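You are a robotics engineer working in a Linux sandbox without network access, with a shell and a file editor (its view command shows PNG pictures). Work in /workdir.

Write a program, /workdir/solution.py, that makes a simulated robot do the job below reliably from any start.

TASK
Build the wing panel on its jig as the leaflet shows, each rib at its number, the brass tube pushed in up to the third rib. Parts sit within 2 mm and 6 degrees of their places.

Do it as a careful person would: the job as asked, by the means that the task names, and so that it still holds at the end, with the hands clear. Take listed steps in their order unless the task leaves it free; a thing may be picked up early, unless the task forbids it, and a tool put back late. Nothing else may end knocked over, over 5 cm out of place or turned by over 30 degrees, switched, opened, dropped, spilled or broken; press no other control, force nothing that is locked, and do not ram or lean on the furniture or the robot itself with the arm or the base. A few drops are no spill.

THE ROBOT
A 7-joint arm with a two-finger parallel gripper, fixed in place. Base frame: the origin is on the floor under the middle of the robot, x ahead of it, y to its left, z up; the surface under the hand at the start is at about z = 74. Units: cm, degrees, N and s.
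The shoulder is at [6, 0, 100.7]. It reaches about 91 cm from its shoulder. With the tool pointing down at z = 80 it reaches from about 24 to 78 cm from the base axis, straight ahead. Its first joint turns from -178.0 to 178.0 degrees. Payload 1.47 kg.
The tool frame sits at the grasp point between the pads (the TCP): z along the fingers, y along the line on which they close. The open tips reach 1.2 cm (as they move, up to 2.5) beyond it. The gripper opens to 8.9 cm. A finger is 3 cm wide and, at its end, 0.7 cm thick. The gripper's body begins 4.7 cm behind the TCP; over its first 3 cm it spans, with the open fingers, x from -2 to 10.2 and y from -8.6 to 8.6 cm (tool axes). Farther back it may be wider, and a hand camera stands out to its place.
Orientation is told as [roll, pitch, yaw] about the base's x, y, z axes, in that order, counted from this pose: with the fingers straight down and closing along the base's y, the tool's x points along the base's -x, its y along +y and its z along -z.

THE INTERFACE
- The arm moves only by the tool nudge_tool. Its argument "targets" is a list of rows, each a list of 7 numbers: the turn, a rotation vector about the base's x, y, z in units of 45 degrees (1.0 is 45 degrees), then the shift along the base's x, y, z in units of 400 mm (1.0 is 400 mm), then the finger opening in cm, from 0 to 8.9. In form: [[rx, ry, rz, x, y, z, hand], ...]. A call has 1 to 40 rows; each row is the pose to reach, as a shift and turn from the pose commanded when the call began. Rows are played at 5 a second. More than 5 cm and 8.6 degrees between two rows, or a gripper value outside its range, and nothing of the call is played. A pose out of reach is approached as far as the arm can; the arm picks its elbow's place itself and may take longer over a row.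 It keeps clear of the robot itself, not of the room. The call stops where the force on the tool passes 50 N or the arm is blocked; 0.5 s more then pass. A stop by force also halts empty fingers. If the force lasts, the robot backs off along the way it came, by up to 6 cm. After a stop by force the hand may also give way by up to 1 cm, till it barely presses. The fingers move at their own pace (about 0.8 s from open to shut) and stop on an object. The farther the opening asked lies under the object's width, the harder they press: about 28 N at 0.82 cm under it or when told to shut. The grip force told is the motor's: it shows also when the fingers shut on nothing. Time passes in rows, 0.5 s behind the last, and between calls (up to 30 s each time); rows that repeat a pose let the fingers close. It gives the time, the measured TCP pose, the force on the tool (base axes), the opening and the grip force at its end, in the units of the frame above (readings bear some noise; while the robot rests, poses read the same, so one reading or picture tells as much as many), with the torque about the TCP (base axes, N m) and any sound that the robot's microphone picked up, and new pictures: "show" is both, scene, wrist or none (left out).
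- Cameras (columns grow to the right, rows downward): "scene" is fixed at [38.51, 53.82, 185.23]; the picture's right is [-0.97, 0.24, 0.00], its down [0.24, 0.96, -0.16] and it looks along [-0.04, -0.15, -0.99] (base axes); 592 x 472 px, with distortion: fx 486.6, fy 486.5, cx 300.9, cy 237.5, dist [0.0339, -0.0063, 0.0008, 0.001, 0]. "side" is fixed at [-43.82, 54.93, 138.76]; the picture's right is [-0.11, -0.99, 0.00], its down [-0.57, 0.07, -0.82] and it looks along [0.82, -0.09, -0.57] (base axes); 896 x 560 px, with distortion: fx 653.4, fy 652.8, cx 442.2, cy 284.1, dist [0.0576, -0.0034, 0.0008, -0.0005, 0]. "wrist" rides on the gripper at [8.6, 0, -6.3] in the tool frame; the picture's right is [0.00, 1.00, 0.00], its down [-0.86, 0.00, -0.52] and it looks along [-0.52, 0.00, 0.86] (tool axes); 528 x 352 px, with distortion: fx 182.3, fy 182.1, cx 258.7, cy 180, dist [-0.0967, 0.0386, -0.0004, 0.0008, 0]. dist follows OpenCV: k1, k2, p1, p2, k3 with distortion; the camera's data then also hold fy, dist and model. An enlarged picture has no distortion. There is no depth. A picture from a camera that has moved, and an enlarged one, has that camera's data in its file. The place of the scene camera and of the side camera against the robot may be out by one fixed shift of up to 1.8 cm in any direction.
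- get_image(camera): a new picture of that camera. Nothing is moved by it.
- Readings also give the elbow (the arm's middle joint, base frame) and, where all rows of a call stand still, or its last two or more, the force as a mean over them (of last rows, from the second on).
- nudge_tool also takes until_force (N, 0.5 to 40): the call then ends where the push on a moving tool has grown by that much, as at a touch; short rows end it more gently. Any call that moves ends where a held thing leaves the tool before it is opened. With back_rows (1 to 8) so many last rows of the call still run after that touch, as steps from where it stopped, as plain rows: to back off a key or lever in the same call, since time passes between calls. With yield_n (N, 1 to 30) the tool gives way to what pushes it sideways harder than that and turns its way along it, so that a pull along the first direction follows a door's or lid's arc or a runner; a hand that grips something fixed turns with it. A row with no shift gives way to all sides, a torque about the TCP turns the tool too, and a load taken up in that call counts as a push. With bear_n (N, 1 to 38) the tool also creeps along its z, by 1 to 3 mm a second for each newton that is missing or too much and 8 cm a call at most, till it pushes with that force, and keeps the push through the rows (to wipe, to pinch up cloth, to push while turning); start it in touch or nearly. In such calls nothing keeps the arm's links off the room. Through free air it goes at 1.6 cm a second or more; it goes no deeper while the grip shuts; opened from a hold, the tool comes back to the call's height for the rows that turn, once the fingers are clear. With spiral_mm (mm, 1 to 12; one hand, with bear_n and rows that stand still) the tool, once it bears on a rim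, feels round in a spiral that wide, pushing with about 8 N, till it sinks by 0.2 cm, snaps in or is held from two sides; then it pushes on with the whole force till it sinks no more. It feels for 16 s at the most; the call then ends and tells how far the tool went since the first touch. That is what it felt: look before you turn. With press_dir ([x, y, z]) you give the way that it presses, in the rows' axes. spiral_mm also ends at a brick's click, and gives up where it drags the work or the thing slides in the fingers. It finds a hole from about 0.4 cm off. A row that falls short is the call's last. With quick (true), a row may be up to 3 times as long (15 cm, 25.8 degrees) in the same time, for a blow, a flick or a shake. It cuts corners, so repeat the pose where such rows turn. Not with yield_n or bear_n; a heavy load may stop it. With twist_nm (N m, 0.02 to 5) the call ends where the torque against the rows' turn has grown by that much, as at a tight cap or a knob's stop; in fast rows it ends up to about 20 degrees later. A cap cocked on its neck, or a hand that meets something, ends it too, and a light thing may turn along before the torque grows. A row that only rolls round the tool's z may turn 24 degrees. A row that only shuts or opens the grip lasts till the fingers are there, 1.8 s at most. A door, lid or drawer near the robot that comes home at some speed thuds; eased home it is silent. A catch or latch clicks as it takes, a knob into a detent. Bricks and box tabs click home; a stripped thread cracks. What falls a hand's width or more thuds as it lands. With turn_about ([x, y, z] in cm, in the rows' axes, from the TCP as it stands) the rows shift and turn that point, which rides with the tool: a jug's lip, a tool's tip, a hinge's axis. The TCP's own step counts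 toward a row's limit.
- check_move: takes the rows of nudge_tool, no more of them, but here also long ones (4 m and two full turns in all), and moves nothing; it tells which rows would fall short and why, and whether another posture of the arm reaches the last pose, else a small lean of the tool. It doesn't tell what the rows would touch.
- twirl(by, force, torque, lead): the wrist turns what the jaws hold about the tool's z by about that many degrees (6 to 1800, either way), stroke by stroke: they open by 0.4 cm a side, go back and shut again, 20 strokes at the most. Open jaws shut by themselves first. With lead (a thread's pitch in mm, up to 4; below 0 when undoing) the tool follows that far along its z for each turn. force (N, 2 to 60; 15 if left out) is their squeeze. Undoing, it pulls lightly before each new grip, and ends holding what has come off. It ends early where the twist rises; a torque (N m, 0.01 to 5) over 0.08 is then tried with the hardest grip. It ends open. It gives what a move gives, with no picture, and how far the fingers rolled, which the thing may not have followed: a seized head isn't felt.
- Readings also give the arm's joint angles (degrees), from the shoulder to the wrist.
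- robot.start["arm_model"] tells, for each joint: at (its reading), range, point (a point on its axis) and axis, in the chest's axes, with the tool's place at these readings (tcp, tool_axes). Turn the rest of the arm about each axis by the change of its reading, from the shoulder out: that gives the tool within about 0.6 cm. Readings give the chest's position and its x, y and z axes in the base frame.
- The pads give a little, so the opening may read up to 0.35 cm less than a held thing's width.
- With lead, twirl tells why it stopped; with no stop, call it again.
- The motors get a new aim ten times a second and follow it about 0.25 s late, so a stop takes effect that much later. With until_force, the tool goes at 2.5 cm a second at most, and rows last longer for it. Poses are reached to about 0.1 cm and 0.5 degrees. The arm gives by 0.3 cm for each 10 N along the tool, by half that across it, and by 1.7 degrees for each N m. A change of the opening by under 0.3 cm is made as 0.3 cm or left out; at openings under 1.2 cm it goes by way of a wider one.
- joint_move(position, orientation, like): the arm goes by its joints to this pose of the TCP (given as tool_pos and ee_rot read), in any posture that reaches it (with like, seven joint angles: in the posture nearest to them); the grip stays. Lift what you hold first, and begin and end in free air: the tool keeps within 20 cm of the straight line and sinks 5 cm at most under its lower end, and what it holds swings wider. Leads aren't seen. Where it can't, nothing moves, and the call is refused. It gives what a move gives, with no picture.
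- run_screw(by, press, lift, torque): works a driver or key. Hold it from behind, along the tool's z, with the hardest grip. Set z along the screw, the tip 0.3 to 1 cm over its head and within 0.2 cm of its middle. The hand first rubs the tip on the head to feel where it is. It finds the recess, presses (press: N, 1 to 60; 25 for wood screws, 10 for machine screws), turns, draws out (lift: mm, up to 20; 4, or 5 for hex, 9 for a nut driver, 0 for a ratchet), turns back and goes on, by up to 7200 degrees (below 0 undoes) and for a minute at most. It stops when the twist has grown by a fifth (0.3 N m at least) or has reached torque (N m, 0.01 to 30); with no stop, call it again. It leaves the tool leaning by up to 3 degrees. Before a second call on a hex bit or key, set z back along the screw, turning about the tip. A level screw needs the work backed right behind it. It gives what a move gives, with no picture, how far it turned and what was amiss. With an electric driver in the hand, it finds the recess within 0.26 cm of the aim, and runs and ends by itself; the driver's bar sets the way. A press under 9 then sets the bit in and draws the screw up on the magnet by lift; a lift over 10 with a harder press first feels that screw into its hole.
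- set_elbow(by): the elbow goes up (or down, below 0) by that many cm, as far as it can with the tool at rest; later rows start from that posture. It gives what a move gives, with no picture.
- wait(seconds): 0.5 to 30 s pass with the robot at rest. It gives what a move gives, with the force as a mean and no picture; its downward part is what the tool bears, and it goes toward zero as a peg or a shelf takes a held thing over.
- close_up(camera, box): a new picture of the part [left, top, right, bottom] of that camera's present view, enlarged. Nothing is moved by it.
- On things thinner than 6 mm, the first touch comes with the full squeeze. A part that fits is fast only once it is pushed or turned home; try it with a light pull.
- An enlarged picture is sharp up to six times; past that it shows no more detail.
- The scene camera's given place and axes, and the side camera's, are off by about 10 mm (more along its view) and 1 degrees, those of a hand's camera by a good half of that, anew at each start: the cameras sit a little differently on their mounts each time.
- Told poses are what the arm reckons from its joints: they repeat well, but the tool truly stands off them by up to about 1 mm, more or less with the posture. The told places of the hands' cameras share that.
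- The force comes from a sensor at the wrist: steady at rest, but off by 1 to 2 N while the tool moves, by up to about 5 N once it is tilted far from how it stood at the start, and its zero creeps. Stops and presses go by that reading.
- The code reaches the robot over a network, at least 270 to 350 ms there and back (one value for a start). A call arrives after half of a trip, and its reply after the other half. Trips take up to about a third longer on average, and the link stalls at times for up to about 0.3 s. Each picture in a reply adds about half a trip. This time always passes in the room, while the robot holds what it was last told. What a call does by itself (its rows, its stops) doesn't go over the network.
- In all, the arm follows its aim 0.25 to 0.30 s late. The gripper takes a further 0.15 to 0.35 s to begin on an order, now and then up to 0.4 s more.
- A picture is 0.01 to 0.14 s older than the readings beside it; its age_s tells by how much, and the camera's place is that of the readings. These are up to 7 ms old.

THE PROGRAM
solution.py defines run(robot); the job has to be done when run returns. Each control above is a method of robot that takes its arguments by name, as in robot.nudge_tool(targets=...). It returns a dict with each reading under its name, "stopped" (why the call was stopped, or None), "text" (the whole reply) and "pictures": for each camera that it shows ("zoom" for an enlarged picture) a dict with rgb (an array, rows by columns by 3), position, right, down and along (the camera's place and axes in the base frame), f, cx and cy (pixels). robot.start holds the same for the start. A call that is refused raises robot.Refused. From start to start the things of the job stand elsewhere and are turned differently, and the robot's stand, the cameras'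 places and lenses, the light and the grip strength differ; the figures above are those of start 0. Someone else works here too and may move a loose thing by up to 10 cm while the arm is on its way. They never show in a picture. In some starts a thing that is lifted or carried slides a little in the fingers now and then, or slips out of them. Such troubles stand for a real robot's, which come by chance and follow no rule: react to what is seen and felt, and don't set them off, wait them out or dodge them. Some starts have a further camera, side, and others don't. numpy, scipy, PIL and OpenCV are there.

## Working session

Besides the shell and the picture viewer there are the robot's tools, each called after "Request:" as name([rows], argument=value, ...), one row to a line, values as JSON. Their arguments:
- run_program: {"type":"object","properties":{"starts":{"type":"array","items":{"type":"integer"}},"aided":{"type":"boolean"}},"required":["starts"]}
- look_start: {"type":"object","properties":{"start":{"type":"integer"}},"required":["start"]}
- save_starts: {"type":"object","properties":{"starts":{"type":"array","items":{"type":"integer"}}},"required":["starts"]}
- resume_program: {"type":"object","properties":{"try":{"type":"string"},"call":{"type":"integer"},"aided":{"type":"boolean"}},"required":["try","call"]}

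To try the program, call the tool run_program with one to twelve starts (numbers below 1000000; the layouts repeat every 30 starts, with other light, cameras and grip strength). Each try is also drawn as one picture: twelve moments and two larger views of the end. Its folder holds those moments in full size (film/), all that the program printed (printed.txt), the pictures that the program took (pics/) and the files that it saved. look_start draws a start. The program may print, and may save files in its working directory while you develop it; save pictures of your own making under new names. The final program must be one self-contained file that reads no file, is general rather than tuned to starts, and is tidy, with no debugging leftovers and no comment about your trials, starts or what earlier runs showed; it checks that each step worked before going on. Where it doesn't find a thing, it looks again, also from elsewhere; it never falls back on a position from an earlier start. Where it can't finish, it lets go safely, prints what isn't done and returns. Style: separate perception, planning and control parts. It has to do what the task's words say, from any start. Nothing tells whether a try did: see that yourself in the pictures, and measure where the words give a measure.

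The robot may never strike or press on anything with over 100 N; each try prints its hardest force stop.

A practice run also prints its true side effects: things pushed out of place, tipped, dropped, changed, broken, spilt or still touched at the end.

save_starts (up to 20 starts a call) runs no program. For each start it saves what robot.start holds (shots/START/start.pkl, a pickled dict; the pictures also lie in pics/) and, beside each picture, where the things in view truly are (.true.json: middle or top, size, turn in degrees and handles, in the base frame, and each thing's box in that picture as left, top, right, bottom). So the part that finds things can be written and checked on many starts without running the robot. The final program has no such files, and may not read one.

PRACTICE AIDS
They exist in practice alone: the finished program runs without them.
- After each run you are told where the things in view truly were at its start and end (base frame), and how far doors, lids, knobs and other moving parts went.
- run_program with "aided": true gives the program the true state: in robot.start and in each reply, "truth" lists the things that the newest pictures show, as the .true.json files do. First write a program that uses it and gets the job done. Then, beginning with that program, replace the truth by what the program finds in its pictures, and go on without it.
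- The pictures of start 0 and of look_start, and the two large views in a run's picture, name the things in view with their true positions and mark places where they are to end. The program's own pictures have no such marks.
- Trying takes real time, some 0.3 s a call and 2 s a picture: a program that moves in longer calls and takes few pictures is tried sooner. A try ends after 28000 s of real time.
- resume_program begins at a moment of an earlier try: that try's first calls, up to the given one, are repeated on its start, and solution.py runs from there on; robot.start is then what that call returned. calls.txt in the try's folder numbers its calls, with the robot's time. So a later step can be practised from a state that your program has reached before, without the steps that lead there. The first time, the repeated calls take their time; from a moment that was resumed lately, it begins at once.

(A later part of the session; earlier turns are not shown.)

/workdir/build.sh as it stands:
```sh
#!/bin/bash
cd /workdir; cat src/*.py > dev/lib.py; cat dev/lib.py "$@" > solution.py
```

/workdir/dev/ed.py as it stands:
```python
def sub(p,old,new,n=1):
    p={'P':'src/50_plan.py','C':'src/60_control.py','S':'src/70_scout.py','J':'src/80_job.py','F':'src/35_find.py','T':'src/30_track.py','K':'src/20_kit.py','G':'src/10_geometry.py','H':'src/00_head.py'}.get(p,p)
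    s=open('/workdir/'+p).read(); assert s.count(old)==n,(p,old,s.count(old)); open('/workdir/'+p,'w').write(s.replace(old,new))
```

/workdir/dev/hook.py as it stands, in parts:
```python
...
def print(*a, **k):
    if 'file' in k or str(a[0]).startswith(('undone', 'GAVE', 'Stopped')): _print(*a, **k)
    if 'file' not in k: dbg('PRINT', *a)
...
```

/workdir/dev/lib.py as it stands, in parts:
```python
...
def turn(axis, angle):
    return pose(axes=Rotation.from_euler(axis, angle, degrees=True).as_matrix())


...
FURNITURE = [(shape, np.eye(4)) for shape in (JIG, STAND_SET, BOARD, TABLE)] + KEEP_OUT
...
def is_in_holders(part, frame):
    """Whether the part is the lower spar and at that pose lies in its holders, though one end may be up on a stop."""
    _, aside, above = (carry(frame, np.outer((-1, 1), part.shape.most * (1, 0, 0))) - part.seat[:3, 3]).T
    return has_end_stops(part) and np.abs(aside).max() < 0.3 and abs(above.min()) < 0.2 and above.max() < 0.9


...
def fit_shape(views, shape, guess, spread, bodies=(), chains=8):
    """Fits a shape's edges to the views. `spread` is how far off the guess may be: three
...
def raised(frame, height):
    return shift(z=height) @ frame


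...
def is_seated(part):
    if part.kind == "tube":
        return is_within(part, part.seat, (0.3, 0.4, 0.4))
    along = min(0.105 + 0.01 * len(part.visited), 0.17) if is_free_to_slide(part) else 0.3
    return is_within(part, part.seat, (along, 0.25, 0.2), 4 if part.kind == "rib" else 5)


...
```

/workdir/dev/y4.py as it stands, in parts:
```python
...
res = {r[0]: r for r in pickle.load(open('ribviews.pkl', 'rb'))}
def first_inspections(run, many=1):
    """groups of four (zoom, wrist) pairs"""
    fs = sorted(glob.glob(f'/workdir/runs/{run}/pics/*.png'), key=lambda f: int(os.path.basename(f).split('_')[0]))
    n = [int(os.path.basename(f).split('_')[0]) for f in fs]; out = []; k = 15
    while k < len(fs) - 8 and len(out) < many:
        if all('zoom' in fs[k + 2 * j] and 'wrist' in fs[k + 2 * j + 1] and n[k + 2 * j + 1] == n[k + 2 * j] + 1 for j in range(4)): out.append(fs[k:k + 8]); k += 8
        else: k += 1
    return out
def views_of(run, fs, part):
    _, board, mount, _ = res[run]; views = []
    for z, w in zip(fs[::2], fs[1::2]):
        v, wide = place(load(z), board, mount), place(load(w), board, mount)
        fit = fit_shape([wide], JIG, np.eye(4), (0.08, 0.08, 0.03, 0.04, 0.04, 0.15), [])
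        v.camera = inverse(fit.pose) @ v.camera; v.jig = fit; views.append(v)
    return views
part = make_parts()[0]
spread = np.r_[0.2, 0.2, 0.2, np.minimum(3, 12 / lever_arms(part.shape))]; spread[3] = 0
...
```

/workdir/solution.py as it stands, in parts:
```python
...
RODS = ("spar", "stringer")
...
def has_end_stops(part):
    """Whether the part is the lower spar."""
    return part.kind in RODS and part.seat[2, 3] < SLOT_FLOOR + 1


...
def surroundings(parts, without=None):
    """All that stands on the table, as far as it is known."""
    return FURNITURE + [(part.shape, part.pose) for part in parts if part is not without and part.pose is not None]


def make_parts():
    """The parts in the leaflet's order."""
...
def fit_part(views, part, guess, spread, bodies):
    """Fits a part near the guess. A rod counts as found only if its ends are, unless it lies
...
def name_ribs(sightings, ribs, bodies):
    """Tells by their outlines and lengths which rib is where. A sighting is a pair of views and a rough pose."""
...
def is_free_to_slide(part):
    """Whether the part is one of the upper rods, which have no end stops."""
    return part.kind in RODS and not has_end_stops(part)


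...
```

```bash
cd /workdir; for s in 139 135 147 142; do echo "=== $s"; grep -v "jig_offset\|would fall" runs/033_start$s/debug.txt | grep -v "servo\b.*locate\|locate servo\|survey_" | sed -E 's/ +/ /g; s/\[ /[/g; s/ \]/]/g' | cut -c1-${W:-330} | grep -v "search servo"; done
```

```text
=== 139
[18] move TOUCH at [-0.01 6.98 2.93] togo [0.01 0.02 -0.83] f [-0.1 0.2 0.7] w 0.0
[67] board [29.61 38.22 75.41 0. 0. -45.11] mount [0.66 -0.17 1.11 0.15 0.61 0.57] shoulder [10.43 -43.72 25.3]
[67] lower spar: [0.1 -12.1]; rib W1: [30.7 2.]; rib W2: [-30.7 2.]; rib W3: [-41.1 1.9]; rib W4: [41.1 2.]; rib W5: [-25.5 2.]; rib W6: [35.9 2.]; rib W7: [-35.9 1.9]; rib W8: [25.5 2.]; servo mount: [38. -8.2 0.6 -0.2 0.2 -62.5]; servo: [44.2 -3.8 1.4 0.2 1.1 174.1]; rear stringer: [-0. -5.9]; front stringer: [0.1 -9.]; upper 
[67] == lower spar step 1 clock 210.0 cpu 71 joints [-3. 7. 10. 129. -2. 44. 54.]
[68] MOVE lower spar seat from [0.1 -12.1 1.5 -0. -0. 0.] grip [-0. -0. 1.7] hd -180 tilt [-0. -0. 0.] op 1.9
[72] fit#16 wide/sight_closely lower spar d [-0. -0.02 -0.01 -0.03 0.18 -0.01] m 0.95 521
[72] fit#17 ends/sight_closely ? d [-0.01 -0. -0. 0. 0. 0.] m 0.99 7
[88] move TOUCH at [-0.17 3.34 4.85] togo [-0.08 -0.04 -1.29] f [0.4 0.1 1.4] w 0.6
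[102] fit#23 wide/inspect lower spar d [-0. 0.12 0.09 0. 0.09 -0.35] m 0.58 1035
[102] fit#24 wide/inspect lower spar d [-0. 0.06 0.26 -0. 0.94 -0.07] m 0.68 1031
[102] fit#25 wide/inspect lower spar d [0. -0.45 -0.17 -0. 0.66 0.27] m 0.58 1033
[102] fit#26 wide/inspect lower spar d [0. -1.05 -0.74 -0. 0.32 0.67] m 0.57 1041
[102] fit#27 ends/inspect ? d [-0.76 -0. -0. 0. 0. 0.] m 0.31 17
[102] == lower spar step 2 clock 280.7 cpu 75 joints [32. 25. 15. 96. -6. 75. 4.]
[103] MOVE lower spar ease to [0. 3.4 3.2 -0. 0.9 -0.1] from [0. 3.4 3.2 -0. 0.9 -0.1] grip [-0. -0. 1.7] hd 180 tilt [0. 1. 0.] op 1.9
[106] fit#28 wide/sight_closely lower spar d [-0. -0.03 -0.01 -0.04 0.1 0.] m 0.9 512
[115] move TOUCH at [0.33 3.25 4.84] togo [0.5 0.08 -0.01] f [-1.1 0.4 -0.2] w 0.6
[129] fit#33 wide/inspect lower spar d [0. 0.01 -0.04 -0. -0. -0.] m 0.76 1025
[129] fit#34 wide/inspect lower spar d [0. 0.01 -0.04 -0. -0. -0.] m 0.76 1025
[130] PRINT undone: ['rib W1', 'rib W2', 'rib W3', 'rib W4']
=== 135
[21] move TOUCH at [-0.05 7.03 3.48] togo [0.05 -0.03 -1.38] f [-0.2 -0.4 0.4] w 0.0
[58] board [43.06 16.04 75.44 -0. -0. -90.06] mount [0.28 -0.13 0.61 -0.26 -0.63 -0.24] shoulder [16.07 -37.03 25.25]
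[58] lower spar: [0. -12.]; rib W1: [30.7 2.]; rib W2: [-30.7 2.]; rib W3: [-41.1 1.9]; rib W4: [41.1 2.1]; rib W5: [-25.5 2.]; rib W6: [35.9 2.1]; rib W7: [-35.9 1.9]; rib W8: [25.5 2.]; servo mount: [28.7 -5.5 0.6 -0.1 0.1 2.9]; servo: [36.4 -6.1 1.4 0. 0.1 -15.7]; rear stringer: [0. -5.8]; front stringer: [0. -8.9]; upper spa
[58] == lower spar step 1 clock 152.7 cpu 39 joints [-18. -13. -5. 153. -2. 40. 68.]
[59] MOVE lower spar seat from [0. -12. 1.5 0. -0.1 -0.] grip [-0. -0. 1.7] hd 180 tilt [-0. -0. 0.] op 1.9
[63] fit#15 wide/sight_closely lower spar d [0. -0.05 -0.01 -0.01 0.17 0.05] m 0.97 526
[63] fit#16 ends/sight_closely ? d [-0.01 -0. -0. 0. 0. 0.] m 0.97 7
[79] move TOUCH at [0.49 3.31 5.02] togo [0.02 -0.04 -1.43] f [-0.5 -0.4 0.] w 0.6
[81] SLOTTED False
[86] move TOUCH at [0.44 3.21 4.88] togo [0.07 -0.02 -1.29] f [-0.8 -0.2 1.2] w 0.6
[100] fit#22 wide/inspect lower spar d [0. 0.05 0.09 -0. -0.14 0.16] m 0.56 1038
[100] fit#23 wide/inspect lower spar d [0. 0.11 -0.15 0. -0.95 -0.1] m 0.69 1018
[100] fit#24 ends/inspect ? d [0.6 -0. 0. 0. 0. 0.] m 0.48 12
[100] fit#25 wide/inspect lower spar d [0. 0.11 -0.15 0. -0.95 -0.1] m 0.69 1018
[100] fit#26 wide/inspect lower spar d [0. -0.82 -0.46 -0. -1.7 0.63] m 0.54 1068
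[100] fit#27 ends/inspect ? d [0.6 -0. 0. 0. 0. 0.] m 0.48 12
[100] == lower spar step 2 clock 232.1 cpu 43 joints [24. 13. -20. 114. 6. 68. 1.]
[101] MOVE lower spar lay to [0. -12.2 1.5 0. 0. 0.] from [0.6 3.4 2.8 0. -1. -0.1] grip [0. 0. 1.9] hd 180 tilt [0. -0. 0.] op 1.9
[104] fit#28 wide/sight_closely lower spar d [0. -0.12 0.01 -0.03 0. -0.01] m 0.91 518
[104] fit#29 ends/sight_closely ? d [-0. 0. -0. 0. 0. 0.] m 0.2 4
[119] move TOUCH at [-0.01 -12.17 2.94] togo [0.04 -0.03 -0.55] f [-0.6 0.4 0.5] w 0.6
[127] fit#30 locate lower spar guess [-0. -12.2 1.1 0. 0.1 -0.2] -> [-0. -12.1 1.5 0. 0. -0.4] t 2.2
[127] == lower spar step 3 clock 285.1 cpu 46 joints [-0. -36. 28. 159. 20. 56. 102.]
[127] == lower spar step 4 clock 285.1 cpu 46 joints [-0. -36. 28. 159. 20. 56. 102.]
[128] MOVE lower spar seat from [-0. -12.1 1.5 0. 0. -0.4] grip [-0. -0. 1.7] hd 180 tilt [0. 0. 0.] op 1.9
[132] fit#31 wide/sight_closely lower spar d [-0. -0.02 -0.03 0. 0.23 0.06] m 0.98 520
[132] fit#32 ends/sight_closely ? d [-0.02 -0. -0. 0. 0. 0.] m 0.98 7
[148] move TOUCH at [0.09 3.22 4.58] togo [0.04 0.02 -0.98] f [-0.6 -0.2 0.7] w 0.6
[162] fit#38 wide/inspect lower spar d [0. 0.03 -0.05 -0. -0. -0.] m 0.71 1013
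[162] fit#39 wide/inspect lower spar d [0. 0.03 -0.05 -0. -0. -0.] m 0.71 1013
[163] PRINT undone: ['rib W1', 'rib W2', 'rib W3', 'rib W4']
=== 147
[18] move TOUCH at [-0.01 7.07 5.27] togo [0.01 -0.07 -3.17] f [-0.1 -0.6 0.5] w 0.0
[60] board [36.74 45.28 75.46 0. 0. -44.89] mount [0.32 0.03 -1.44 -0.19 0.53 -0.02] shoulder [10.17 -53.78 25.24]
[60] lower spar: [0. -12.]; rib W1: [30.7 2.]; rib W2: [-30.7 2.1]; rib W3: [-41.1 2.1]; rib W4: [41.1 2.]; rib W5: [-25.5 2.1]; rib W6: [35.9 2.]; rib W7: [-36. 2.1]; rib W8: [25.5 2.]; servo mount: [44.8 -2.3 0.5 -0.2 0.2 -59.2]; servo: [47.1 -9.8 -0.1 0.2 -0. 52.8]; rear stringer: [-0.1 -5.9]; front stringer: [-0.1 -9.]; uppe
[60] == lower spar step 1 clock 159.4 cpu 41 joints [22. 29. -19. 100. 11. 53. 43.]
[61] MOVE lower spar seat from [0. -12. 1.5 0. 0. 0.] grip [-0. -0. 1.7] hd -180 tilt [0. 0. 0.] op 1.9
[65] fit#15 wide/sight_closely lower spar d [-0. -0. -0.01 0. 0.1 0.02] m 0.96 371
[65] fit#16 ends/sight_closely ? d [-0.01 -0. -0. 0. 0. 0.] m 0.99 3
[81] move TOUCH at [-0.09 3.34 4.98] togo [-0.06 -0.03 -1.44] f [0.1 -0.6 1.] w 0.59
[83] SLOTTED False
[88] move TOUCH at [-0.05 3.32 4.5] togo [-0.01 -0.01 -0.96] f [-0.4 -0.5 0.7] w 0.59
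[102] fit#22 wide/inspect lower spar d [0. 0.01 -0.04 -0. 0.02 0.09] m 0.73 1023
[102] fit#23 wide/inspect lower spar d [0. 0.01 -0.04 -0. 0.02 0.09] m 0.73 1023
[103] PRINT undone: ['rib W1', 'rib W2', 'rib W3', 'rib W4']
=== 142
[18] move TOUCH at [-0.03 7.02 3.09] togo [0.03 -0.02 -0.99] f [0. 0. 1.] w 0.0
[33] board [36.75 45.35 75.38 0. 0. -44.89] mount [-0.45 0. 1.21 -0.42 0.05 -0.07] shoulder [10.21 -53.83 25.33]
[33] lower spar: [0. -12.1]; rib W1: [30.7 2.]; rib W2: [-30.8 2.]; rib W3: [-41.2 2.]; rib W4: [41.1 2.]; rib W5: [-25.6 2.]; rib W6: [35.9 2.]; rib W7: [-36. 2.]; rib W8: [25.5 2.]; servo mount: None; servo: None; rear stringer: [0. -5.9]; front stringer: [0. -9.]; upper spar: [0. -15.2]; joiner tube: [-32.1 -11.];
[60] fit#16 search rib W2
[72] fit#17 search rib W2
[79] fit#18 search rib W2
[86] fit#19 search rib W2
[93] fit#20 locate rib W2 guess [-30.3 1. 0.5 1.3 -25.2 1.1] -> [-30.8 2. 0.6 -0.4 0.1 0.] t 9.5
[100] fit#21 search rib W3
[112] fit#22 search rib W3
[119] fit#23 search rib W3
[126] fit#24 search rib W3
[133] fit#25 locate rib W3 guess [-25.6 0.9 3. -0.4 172.6 -15.9] -> [-25.5 2. 0.6 -0.2 0.1 0.] t 6.8
[140] fit#26 locate rib W3 guess [-25.7 0.8 2.8 0.3 175.9 -14.7] -> None t 5.2
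[147] fit#27 locate rib W3 guess [-25.7 0.9 2.8 0.5 175.9 -15.] -> None t 5.2
[154] fit#28 search rib W3
[161] fit#29 locate rib W3 guess [-41. 1.4 0.5 1.5 -13.2 0.3] -> [-41.2 2. 0.6 -0.4 0.9 -0.] t 8.3
[168] fit#30 search rib W7
[180] fit#31 search rib W7
[188] fit#32 search rib W7
[195] fit#33 search rib W7
[202] fit#34 locate rib W7 guess [-35.7 2.2 0.6 0. -11.8 1.1] -> [-36. 2. 0.6 -0.6 0.2 0.] t 7.0
[202] board [36.75 45.35 75.38 0. 0. -44.89] mount [-0.45 0. 1.21 -0.42 0.05 -0.07] shoulder [10.21 -53.83 25.33]
[202] lower spar: [0. -12.1]; rib W1: [30.7 2.]; rib W2: [-30.8 2.]; rib W3: [-41.2 2.]; rib W4: [41.1 2.]; rib W5: [-25.5 2.]; rib W6: [35.9 2.]; rib W7: [-36. 2.]; rib W8: [25.5 2.]; servo mount: [21.4 -7.2 0.5 -0.2 0.2 25.]; servo: [22.8 -2.2 1.4 0.3 -0.1 100.5]; rear stringer: [0. -5.9]; front stringer: [0. -9.]; upper spar:
[202] == lower spar step 1 clock 564.2 cpu 124 joints [74. 50. 7. 64. 8. 58. 119.]
[203] MOVE lower spar seat from [0. -12.1 1.5 -0. -0. -0.1] grip [-0. -0. 1.7] hd 180 tilt [-0. -0. 0.] op 1.9
[207] fit#35 wide/sight_closely lower spar d [-0. -0.05 -0.03 0.01 0.26 0.04] m 0.9 506
[207] fit#36 ends/sight_closely ? d [0.01 0. 0. 0. 0. 0.] m 0.9 7
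[223] move TOUCH at [0.3 3.28 4.82] togo [-0. -0.03 -1.27] f [-0.4 0.4 1.3] w 0.61
[237] fit#42 wide/inspect lower spar d [0. 0.15 0.08 0. -0.07 0.49] m 0.6 1038
[237] fit#43 wide/inspect lower spar d [0. 0.09 0.29 0. -0.99 0.18] m 0.7 1034
[237] fit#44 wide/inspect lower spar d [0. 0.09 0.3 0. -0.99 0.18] m 0.7 1034
[237] == lower spar step 2 clock 633.0 cpu 127 joints [38. 50. 9. 57. -7. 89. 1.]
[238] MOVE lower spar ease to [0. 3.4 3.2 0. -1. 0.2] from [0. 3.4 3.2 0. -1. 0.2] grip [-0. -0. 1.7] hd -180 tilt [0. -1. 0.] op 1.9
[241] fit#45 wide/sight_closely lower spar d [-0. -0.04 -0.01 0.01 0.13 0.02] m 0.79 501
[250] move TOUCH at [-0.31 3.33 4.87] togo [-0.51 0.02 -0.] f [0.9 0.8 0.5] w 0.61
[264] fit#50 wide/inspect lower spar d [0. -0.04 -0.08 0. 0.32 -0.06] m 0.48 1011
[264] fit#51 wide/inspect lower spar d [0. 0.12 0.3 0. -0.96 0.41] m 0.69 1038
[264] fit#52 wide/inspect lower spar d [-0. 0.1 0.3 0. -1.06 0.42] m 0.65 1038
[264] fit#53 wide/inspect lower spar d [0. 0.12 0.31 -0. -0.95 0.4] m 0.7 1037
[264] == lower spar step 3 clock 681.8 cpu 130 joints [38. 51. 11. 54. -8. 91. 2.]
[264] == lower spar step 4 clock 681.8 cpu 130 joints [38. 51. 11. 54. -8. 91. 2.]
[265] MOVE lower spar ease to [0. 3.4 3.2 -0. -1. 0.4] from [0. 3.4 3.2 -0. -1. 0.4] grip [0. 0. 1.7] hd 0 tilt [0. -1. 0.] op 1.9
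[268] fit#54 wide/sight_closely lower spar d [0. -0.05 -0.01 -0.03 -0.11 -0.05] m 0.82 502
[277] move TOUCH at [0. 3.4 4.83] togo [-0.84 -0.02 0.05] f [1.1 0.6 0.6] w 0.61
[291] fit#59 wide/inspect lower spar d [-0. -0.02 0.09 -0. -0.26 -0.26] m 0.59 1028
[291] fit#60 wide/inspect lower spar d [-0. -0.02 0.11 -0. -0.31 -0.27] m 0.56 1026
[291] fit#61 wide/inspect lower spar d [-0. -0.02 0.11 -0. -0.31 -0.27] m 0.56 1028
[291] fit#62 wide/inspect lower spar d [0. 0.31 -0.08 0. -0.8 0.63] m 0.68 1025
[291] fit#63 ends/inspect ? d [-0.15 -0. -0. 0. 0. 0.] m 0.47 15
[291] == lower spar step 5 clock 729.9 cpu 133 joints [37. 50. 12. 55. -9. 90. 2.]
[291] == lower spar step 6 clock 729.9 cpu 133 joints [37. 50. 12. 55. -9. 90. 2.]
[292] MOVE lower spar lay to [0. -12.2 1.5 0. 0. 0.] from [-0.1 3.6 2.8 0. -0.8 0.6] grip [0. 0. 1.9] hd -179 tilt [-0. -0. 0.] op 1.9
[295] fit#64 wide/sight_closely lower spar d [0. -0.12 -0. 0. 0.07 -0.05] m 0.82 337
[295] fit#65 ends/sight_closely ? d [-0.02 0. -0. 0. 0. 0.] m 0.27 3
[310] move TOUCH at [0.04 -12.08 2.94] togo [-0.01 -0.12 -0.59] f [-0.3 1.1 0.8] w 0.58
[318] fit#66 locate lower spar guess [0. -12.1 1.1 0. 0.3 -0.1] -> [0.2 -12.1 1.5 -0. 0.2 0.] t 2.3
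[318] == lower spar step 7 clock 782.5 cpu 136 joints [18. -5. 36. 134. 4. 50. 96.]
[318] == lower spar step 8 clock 782.5 cpu 136 joints [18. -5. 36. 134. 4. 50. 96.]
[319] MOVE lower spar seat from [0.2 -12.1 1.5 -0. 0.2 0.] grip [-0. -0. 1.7] hd -180 tilt [-0. 0. 0.] op 1.9
[323] fit#67 wide/sight_closely lower spar d [-0. 0. -0.01 0.02 0.14 0.08] m 0.92 508
[323] fit#68 ends/sight_closely ? d [0.02 0. 0. 0. 0. 0.] m 0.75 7
[339] move TOUCH at [0.12 3.23 4.47] togo [-0.03 0.05 -0.99] f [0. 0.4 1.] w 0.61
[353] fit#74 wide/inspect lower spar d [0. 0. 0.02 -0. 0.06 -0.03] m 0.71 1035
[353] fit#75 wide/inspect lower spar d [0. 0. 0.02 -0. 0.06 -0.03] m 0.71 1035
[354] PRINT undone: ['rib W1', 'rib W2', 'rib W3', 'rib W4']
```

```bash
cd /workdir; ./build.sh; cat > dev/y6.py <<'EOF'
from y4 import *
guesses = [part.seat] + [raised(part.seat, 0.31) @ turn('y', s) for s in (-1, 1)]
for k in (135, 139, 142): res[f'033_start{k}'] = res[f'032_start{k}']
def job(a):
    run, k = a; groups = first_inspections(run, k + 1)
    if len(groups) <= k: return ''
    views = views_of(run, groups[k], part); out = []
    for g in guesses:
        f = fit_shape(views, part.shape, g, np.r_[0, .25 * spread[1:]], FURNITURE); part.pose = f.pose
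        out.append(f'{f.match:.2f}{"S" if is_seated(part) else "h" if is_in_holders(part, f.pose) else "-"}')
    return f'{run[:3]}_{run[9:]}/{k}: ' + ' '.join(out) + (f' jig {[round(float(v.jig.match), 2) for v in views]}' if '143' in run else '')
if __name__ == '__main__':
    jobs = [(r, 0) for r in res] + [('032_start135', k) for k in range(1, 8)] + [('033_start142', 1), ('033_start142', 2), ('032_start142', 1), ('032_start142', 2), ('032_start139', 1)]
    with Pool(2) as pool: out = pool.map(job, jobs)
    for k in range(0, len(out), 3): print('   |   '.join(out[k:k + 3]))
EOF
export OMP_NUM_THREADS=1 OPENBLAS_NUM_THREADS=1; cd dev; time python3 y6.py
```

```text
025_10/0: 0.75S 0.60h 0.62h   |   025_11/0: 0.75S 0.61h 0.62h   |   025_12/0: 0.76S 0.61h 0.63h
025_13/0: 0.74S 0.57h 0.57h   |   025_14/0: 0.73S 0.61h 0.60h   |   025_15/0: 0.76S 0.60h 0.62h
027_16/0: 0.74S 0.57h 0.59h   |   027_17/0: 0.73S 0.57h 0.61h   |   027_18/0: 0.58S 0.36h 0.27h
027_19/0: 0.75S 0.60h 0.62h   |   027_20/0: 0.72S 0.58h 0.58h   |   027_21/0: 0.69S 0.55h 0.56h
028_125/0: 0.74S 0.60h 0.60h   |   028_127/0: 0.54S 0.35h 0.30h   |   028_22/0: 0.58S 0.37h 0.34h
028_23/0: 0.72S 0.60h 0.63h   |   028_24/0: 0.74S 0.57h 0.59h   |   028_25/0: 0.72S 0.66S 0.60h
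028_26/0: 0.74S 0.57h 0.62h   |   028_27/0: 0.74S 0.60h 0.59h   |   028_28/0: 0.54S 0.28h 0.29h
028_29/0: 0.69S 0.56h 0.58h   |   030_120/0: 0.70S 0.58h 0.56h   |   030_121/0: 0.76S 0.61h 0.62h
030_122/0: 0.75S 0.59h 0.58h   |   030_123/0: 0.71S 0.57h 0.59h   |   030_124/0: 0.71S 0.56h 0.59h
030_126/0: 0.75S 0.60h 0.62h   |   030_128/0: 0.73S 0.57h 0.59h   |   030_129/0: 0.75S 0.58h 0.61h
030_53/0: 0.73S 0.60h 0.60h   |   030_83/0: 0.76S 0.59h 0.62h   |   032_130/0: 0.74S 0.55h 0.61h
032_131/0: 0.75S 0.60h 0.61h   |   032_133/0: 0.75S 0.60h 0.60h   |   032_135/0: 0.71S 0.57h 0.56h
032_137/0: 0.74S 0.58h 0.62h   |   032_139/0: 0.60S 0.69h 0.53h   |   032_142/0: 0.58h 0.69h 0.38h
032_143/0: 0.57S 0.49h 0.32h jig [0.72, 0.73, 0.72, 0.68]   |   032_145/0: 0.76S 0.59h 0.61h   |   032_147/0: 0.73S 0.57h 0.58h
032_149/0: 0.77S 0.63h 0.63h   |   032_152/0: 0.76S 0.62h 0.60h   |   033_135/0: 0.56S 0.65h 0.50h
033_139/0: 0.58S 0.50h 0.69h   |   033_142/0: 0.59- 0.70h 0.38h   |   032_135/1: 0.60S 0.68h 0.53h
032_135/2: 0.56S 0.51h 0.65h   |   032_135/3: 0.40S 0.34h 0.66h   |   032_135/4: 0.35S 0.28h 0.46h
032_135/5: 0.56h 0.50h 0.66h   |   032_135/6: 0.55S 0.48h 0.66h   |   032_135/7: 0.58S 0.51h 0.68h
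033_142/1: 0.47S 0.68h 0.36h   |   033_142/2: 0.59S 0.73- 0.42h   |   032_142/1: 0.45S 0.70h 0.37h
032_142/2: 0.58S 0.68h 0.50h   |   032_139/1: 0.61S 0.53h 0.69h
real	0m46.713s
user	1m21.912s
sys	0m3.496s
```

```bash
cd /workdir/dev; python3 - <<'EOF'
from ed import sub
sub('S', '''            fits = [fit_part(views, part, part.seat, share * spread, surroundings(self.parts, part))
                    for share in ((0.25, 1) if part.kind in RODS else (1,))]
''', '''            tries = [(part.seat, share) for share in ((0.25, 1) if part.kind in RODS else (1,))]
            if has_end_stops(part) and not part.done:       # one end may have come down on a stop
                tries += [(raised(part.seat, 0.31) @ turn("y", angle), 0.25) for angle in (-1, 1)]
            fits = [fit_part(views, part, guess, share * spread, surroundings(self.parts, part))
                    for guess, share in tries]
''')
EOF
cd ..; ./build.sh; awk 'length>120' solution.py; python3 -m pyflakes solution.py 2>/dev/null; diff dev/solution_032.py solution.py; python3 - <<'EOF'
import sys; sys.path.insert(0,'/workdir')
import solution as s
print(s.name_ribs([], [p for p in s.make_parts() if p.kind=='rib'], s.FURNITURE))
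ps=s.make_parts(); print([ (s.has_end_stops(p), bool(s.is_in_holders(p,p.seat)), bool(s.is_free_to_slide(p))) for p in ps])
EOF
cp -r src dev/src_034; cp solution.py dev/solution_034.py
```

```text
21c21
< from scipy.optimize import least_squares
---
> from scipy.optimize import least_squares, linear_sum_assignment
390,391c390,391
< PALM = Shape([block(-2, 2.6, -5, 5, -11, -4.7), block(-5, 5, -5, 5, -22, -9), block(2.6, 10.2, -2, 2, -12, -7.5)], 1.0)
< CAMERA_BODY = Shape([block(7, 10.2, -2.2, 2.2, -9, -4.7)], 1.0)
---
> PALM = Shape([block(-2, 2.6, -5, 5, -11, -4.7), block(-5, 5, -5, 5, -22, -9)], 1.0)
> CAMERA_BODY = Shape([block(7, 10.2, -2.2, 2.2, -9, -4.7), block(2.6, 10.2, -2, 2, -12, -7.5)], 1.0)
420a421,431
> def has_end_stops(part):
>     """Whether the part is the lower spar."""
>     return part.kind in RODS and part.seat[2, 3] < SLOT_FLOOR + 1
> 
> 
> def is_in_holders(part, frame):
>     """Whether the part is the lower spar and at that pose lies in its holders, though one end may be up on a stop."""
>     _, aside, above = (carry(frame, np.outer((-1, 1), part.shape.most * (1, 0, 0))) - part.seat[:3, 3]).T
>     return has_end_stops(part) and np.abs(aside).max() < 0.3 and abs(above.min()) < 0.2 and above.max() < 0.9
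> 
> 
646c657,658
<     """Fits a part near the guess. A rod counts as found only if its ends are."""
---
>     """Fits a part near the guess. A rod counts as found only if its ends are, unless it lies
>     in the spar's holders, which hide them and leave it little play."""
649a662,663
>     if is_in_holders(part, fit.pose):
>         return replace(fit, pose=shift(x=-fit.pose[0, 3]) @ fit.pose)
742,751c756,774
< def name_ribs(sightings, ribs):
<     """Tells by their outlines which rib stands where. `sightings` maps a stand to its views."""
<     found = {}
<     for x, views in sightings.items():
<         fits = [fit_shape(views, rib.shape, shift(x, STAND_LINE, STAND_FLOOR), resting_play(rib), FURNITURE)
<                 for rib in ribs]
<         fit, rib = max(zip(fits, ribs), key=lambda pair: pair[0].match)
<         if fit.match > max(0.55, found[rib].match if rib in found else 0):
<             found[rib] = fit
<     return {rib: fit.pose for rib, fit in found.items()}
---
> def ends_shown(views, rib, frame):
>     """How clearly the mat begins just at the nose and at the tail of a rib at that pose, from -1 to 1."""
>     points, steps = rib.shape.points, np.outer(np.linspace(0.15, 0.6, 4), (0, 1, 0))
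>     changes = []
>     for view, side in itertools.product(views, (-1, 1)):
>         end = points[side * points[:, 1] > (side * points[:, 1]).max() - 0.01].mean(axis=0)
>         beyond, within = is_green(view.colours(view.project(carry(frame, end + side * np.array([steps, -steps])))))
>         changes.append(beyond.mean() - within.mean())
>     return np.mean(changes)
> 
> 
> def name_ribs(sightings, ribs, bodies):
>     """Tells by their outlines and lengths which rib is where. A sighting is a pair of views and a rough pose."""
>     fits = [[fit_shape(views, rib.shape, guess, resting_play(rib), bodies) for rib in ribs]
>             for views, guess in sightings]
>     scores = [[fit.match + 0.4 * ends_shown(views, rib, fit.pose) for rib, fit in zip(ribs, row)]
>               for (views, _), row in zip(sightings, fits)]
>     pairs = zip(*linear_sum_assignment(np.reshape(scores, (-1, len(ribs))), maximize=True))
>     return {ribs[k]: fits[row][k].pose for row, k in pairs if fits[row][k].match > 0.5}
1088c1111
<     action: str                 # "seat", "thread", "lay", "straighten", "trim" or "shove"
---
>     action: str                 # "seat", "thread", "lay", "straighten", "trim", "ease" or "shove"
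1297c1320
<     return part.kind in RODS and part.seat[2, 3] > SLOT_FLOOR + 1
---
>     return part.kind in RODS and not has_end_stops(part)
1317a1341,1345
> def is_ready(part):
>     """Whether the part can be measured well enough where it is to be taken straight to its seat."""
>     return is_in_stand(part) if part.kind == "rib" else not (has_end_stops(part) and is_astray(part))
> 
> 
1535a1564,1565
>         if is_in_holders(part, part.pose):
>             yield from self.transfers("ease", part, cheapest(seating_grasps(part))[:2], [part.pose], 0.1)
1543c1573
<             if is_due and (part.kind != "rib" or is_in_stand(part)):
---
>             if is_due and is_ready(part):
1846c1876
<         sightings = {}
---
>         sightings = []
1850,1851c1880,1881
<                 sightings.update({x: [view] for x in stands})
<         for rib, frame in name_ribs(sightings, self.of_kind("rib")).items():
---
>                 sightings += [([view], shift(x, STAND_LINE, STAND_FLOOR)) for x in stands]
>         for rib, frame in name_ribs(sightings, self.of_kind("rib"), FURNITURE).items():
1903a1934,1942
>         if part.kind == "rib" and part.pose is not None and (part.trace is None or not is_within(part, part.trace, 1)):
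>             self.tell_apart(part, views)
> 
>     def tell_apart(self, rib, views):
>         """Hands the pose at which a rib was found on to another missing rib, if it is really that one."""
>         rivals = [other for other in self.of_kind("rib") if other is rib or other.pose is None]
>         for other, frame in name_ribs([(views, rib.pose)], rivals, surroundings(self.parts, rib)).items():
>             if other is not rib:
>                 other.pose, rib.pose = frame, None
1949,1950c1988,1992
<             fits = [fit_part(views, part, part.seat, share * spread, surroundings(self.parts, part))
<                     for share in ((0.25, 1) if part.kind in RODS else (1,))]
---
>             tries = [(part.seat, share) for share in ((0.25, 1) if part.kind in RODS else (1,))]
>             if has_end_stops(part) and not part.done:       # one end may have come down on a stop
>                 tries += [(raised(part.seat, 0.31) @ turn("y", angle), 0.25) for angle in (-1, 1)]
>             fits = [fit_part(views, part, guess, share * spread, surroundings(self.parts, part))
>                     for guess, share in tries]
2101a2144,2149
>     def ease(self):
>         """Draws the lower spar, which lies with one end up on a stop, against the other stop, and lets it drop in."""
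>         along = (self.arm.tool @ self.pilot.hold)[:3, 0]
>         self.arm.follow([shift(x=-0.8 * np.sign(along[0] * along[2])) @ self.arm.aim], 0.06, guard=3)
>         self.let_go()
> 
2194a2243,2244
>         if move.action == "ease":
>             return self.ease()
{}
[(np.True_, True, False), (False, False, False), (False, False, False), (False, False, False), (False, False, False), (False, False, False), (False, False, False), (False, False, False), (False, False, False), (False, False, False), (False, False, False), (np.False_, False, True), (np.False_, False, True), (np.False_, False, True), (False, False, False)]
```

```bash
cd /workdir; cmp solution.py dev/solution_034.py && echo same; wc solution.py; python3 -m py_compile solution.py && echo ok
```

```text
same
  2365  14401 118755 solution.py
ok
```

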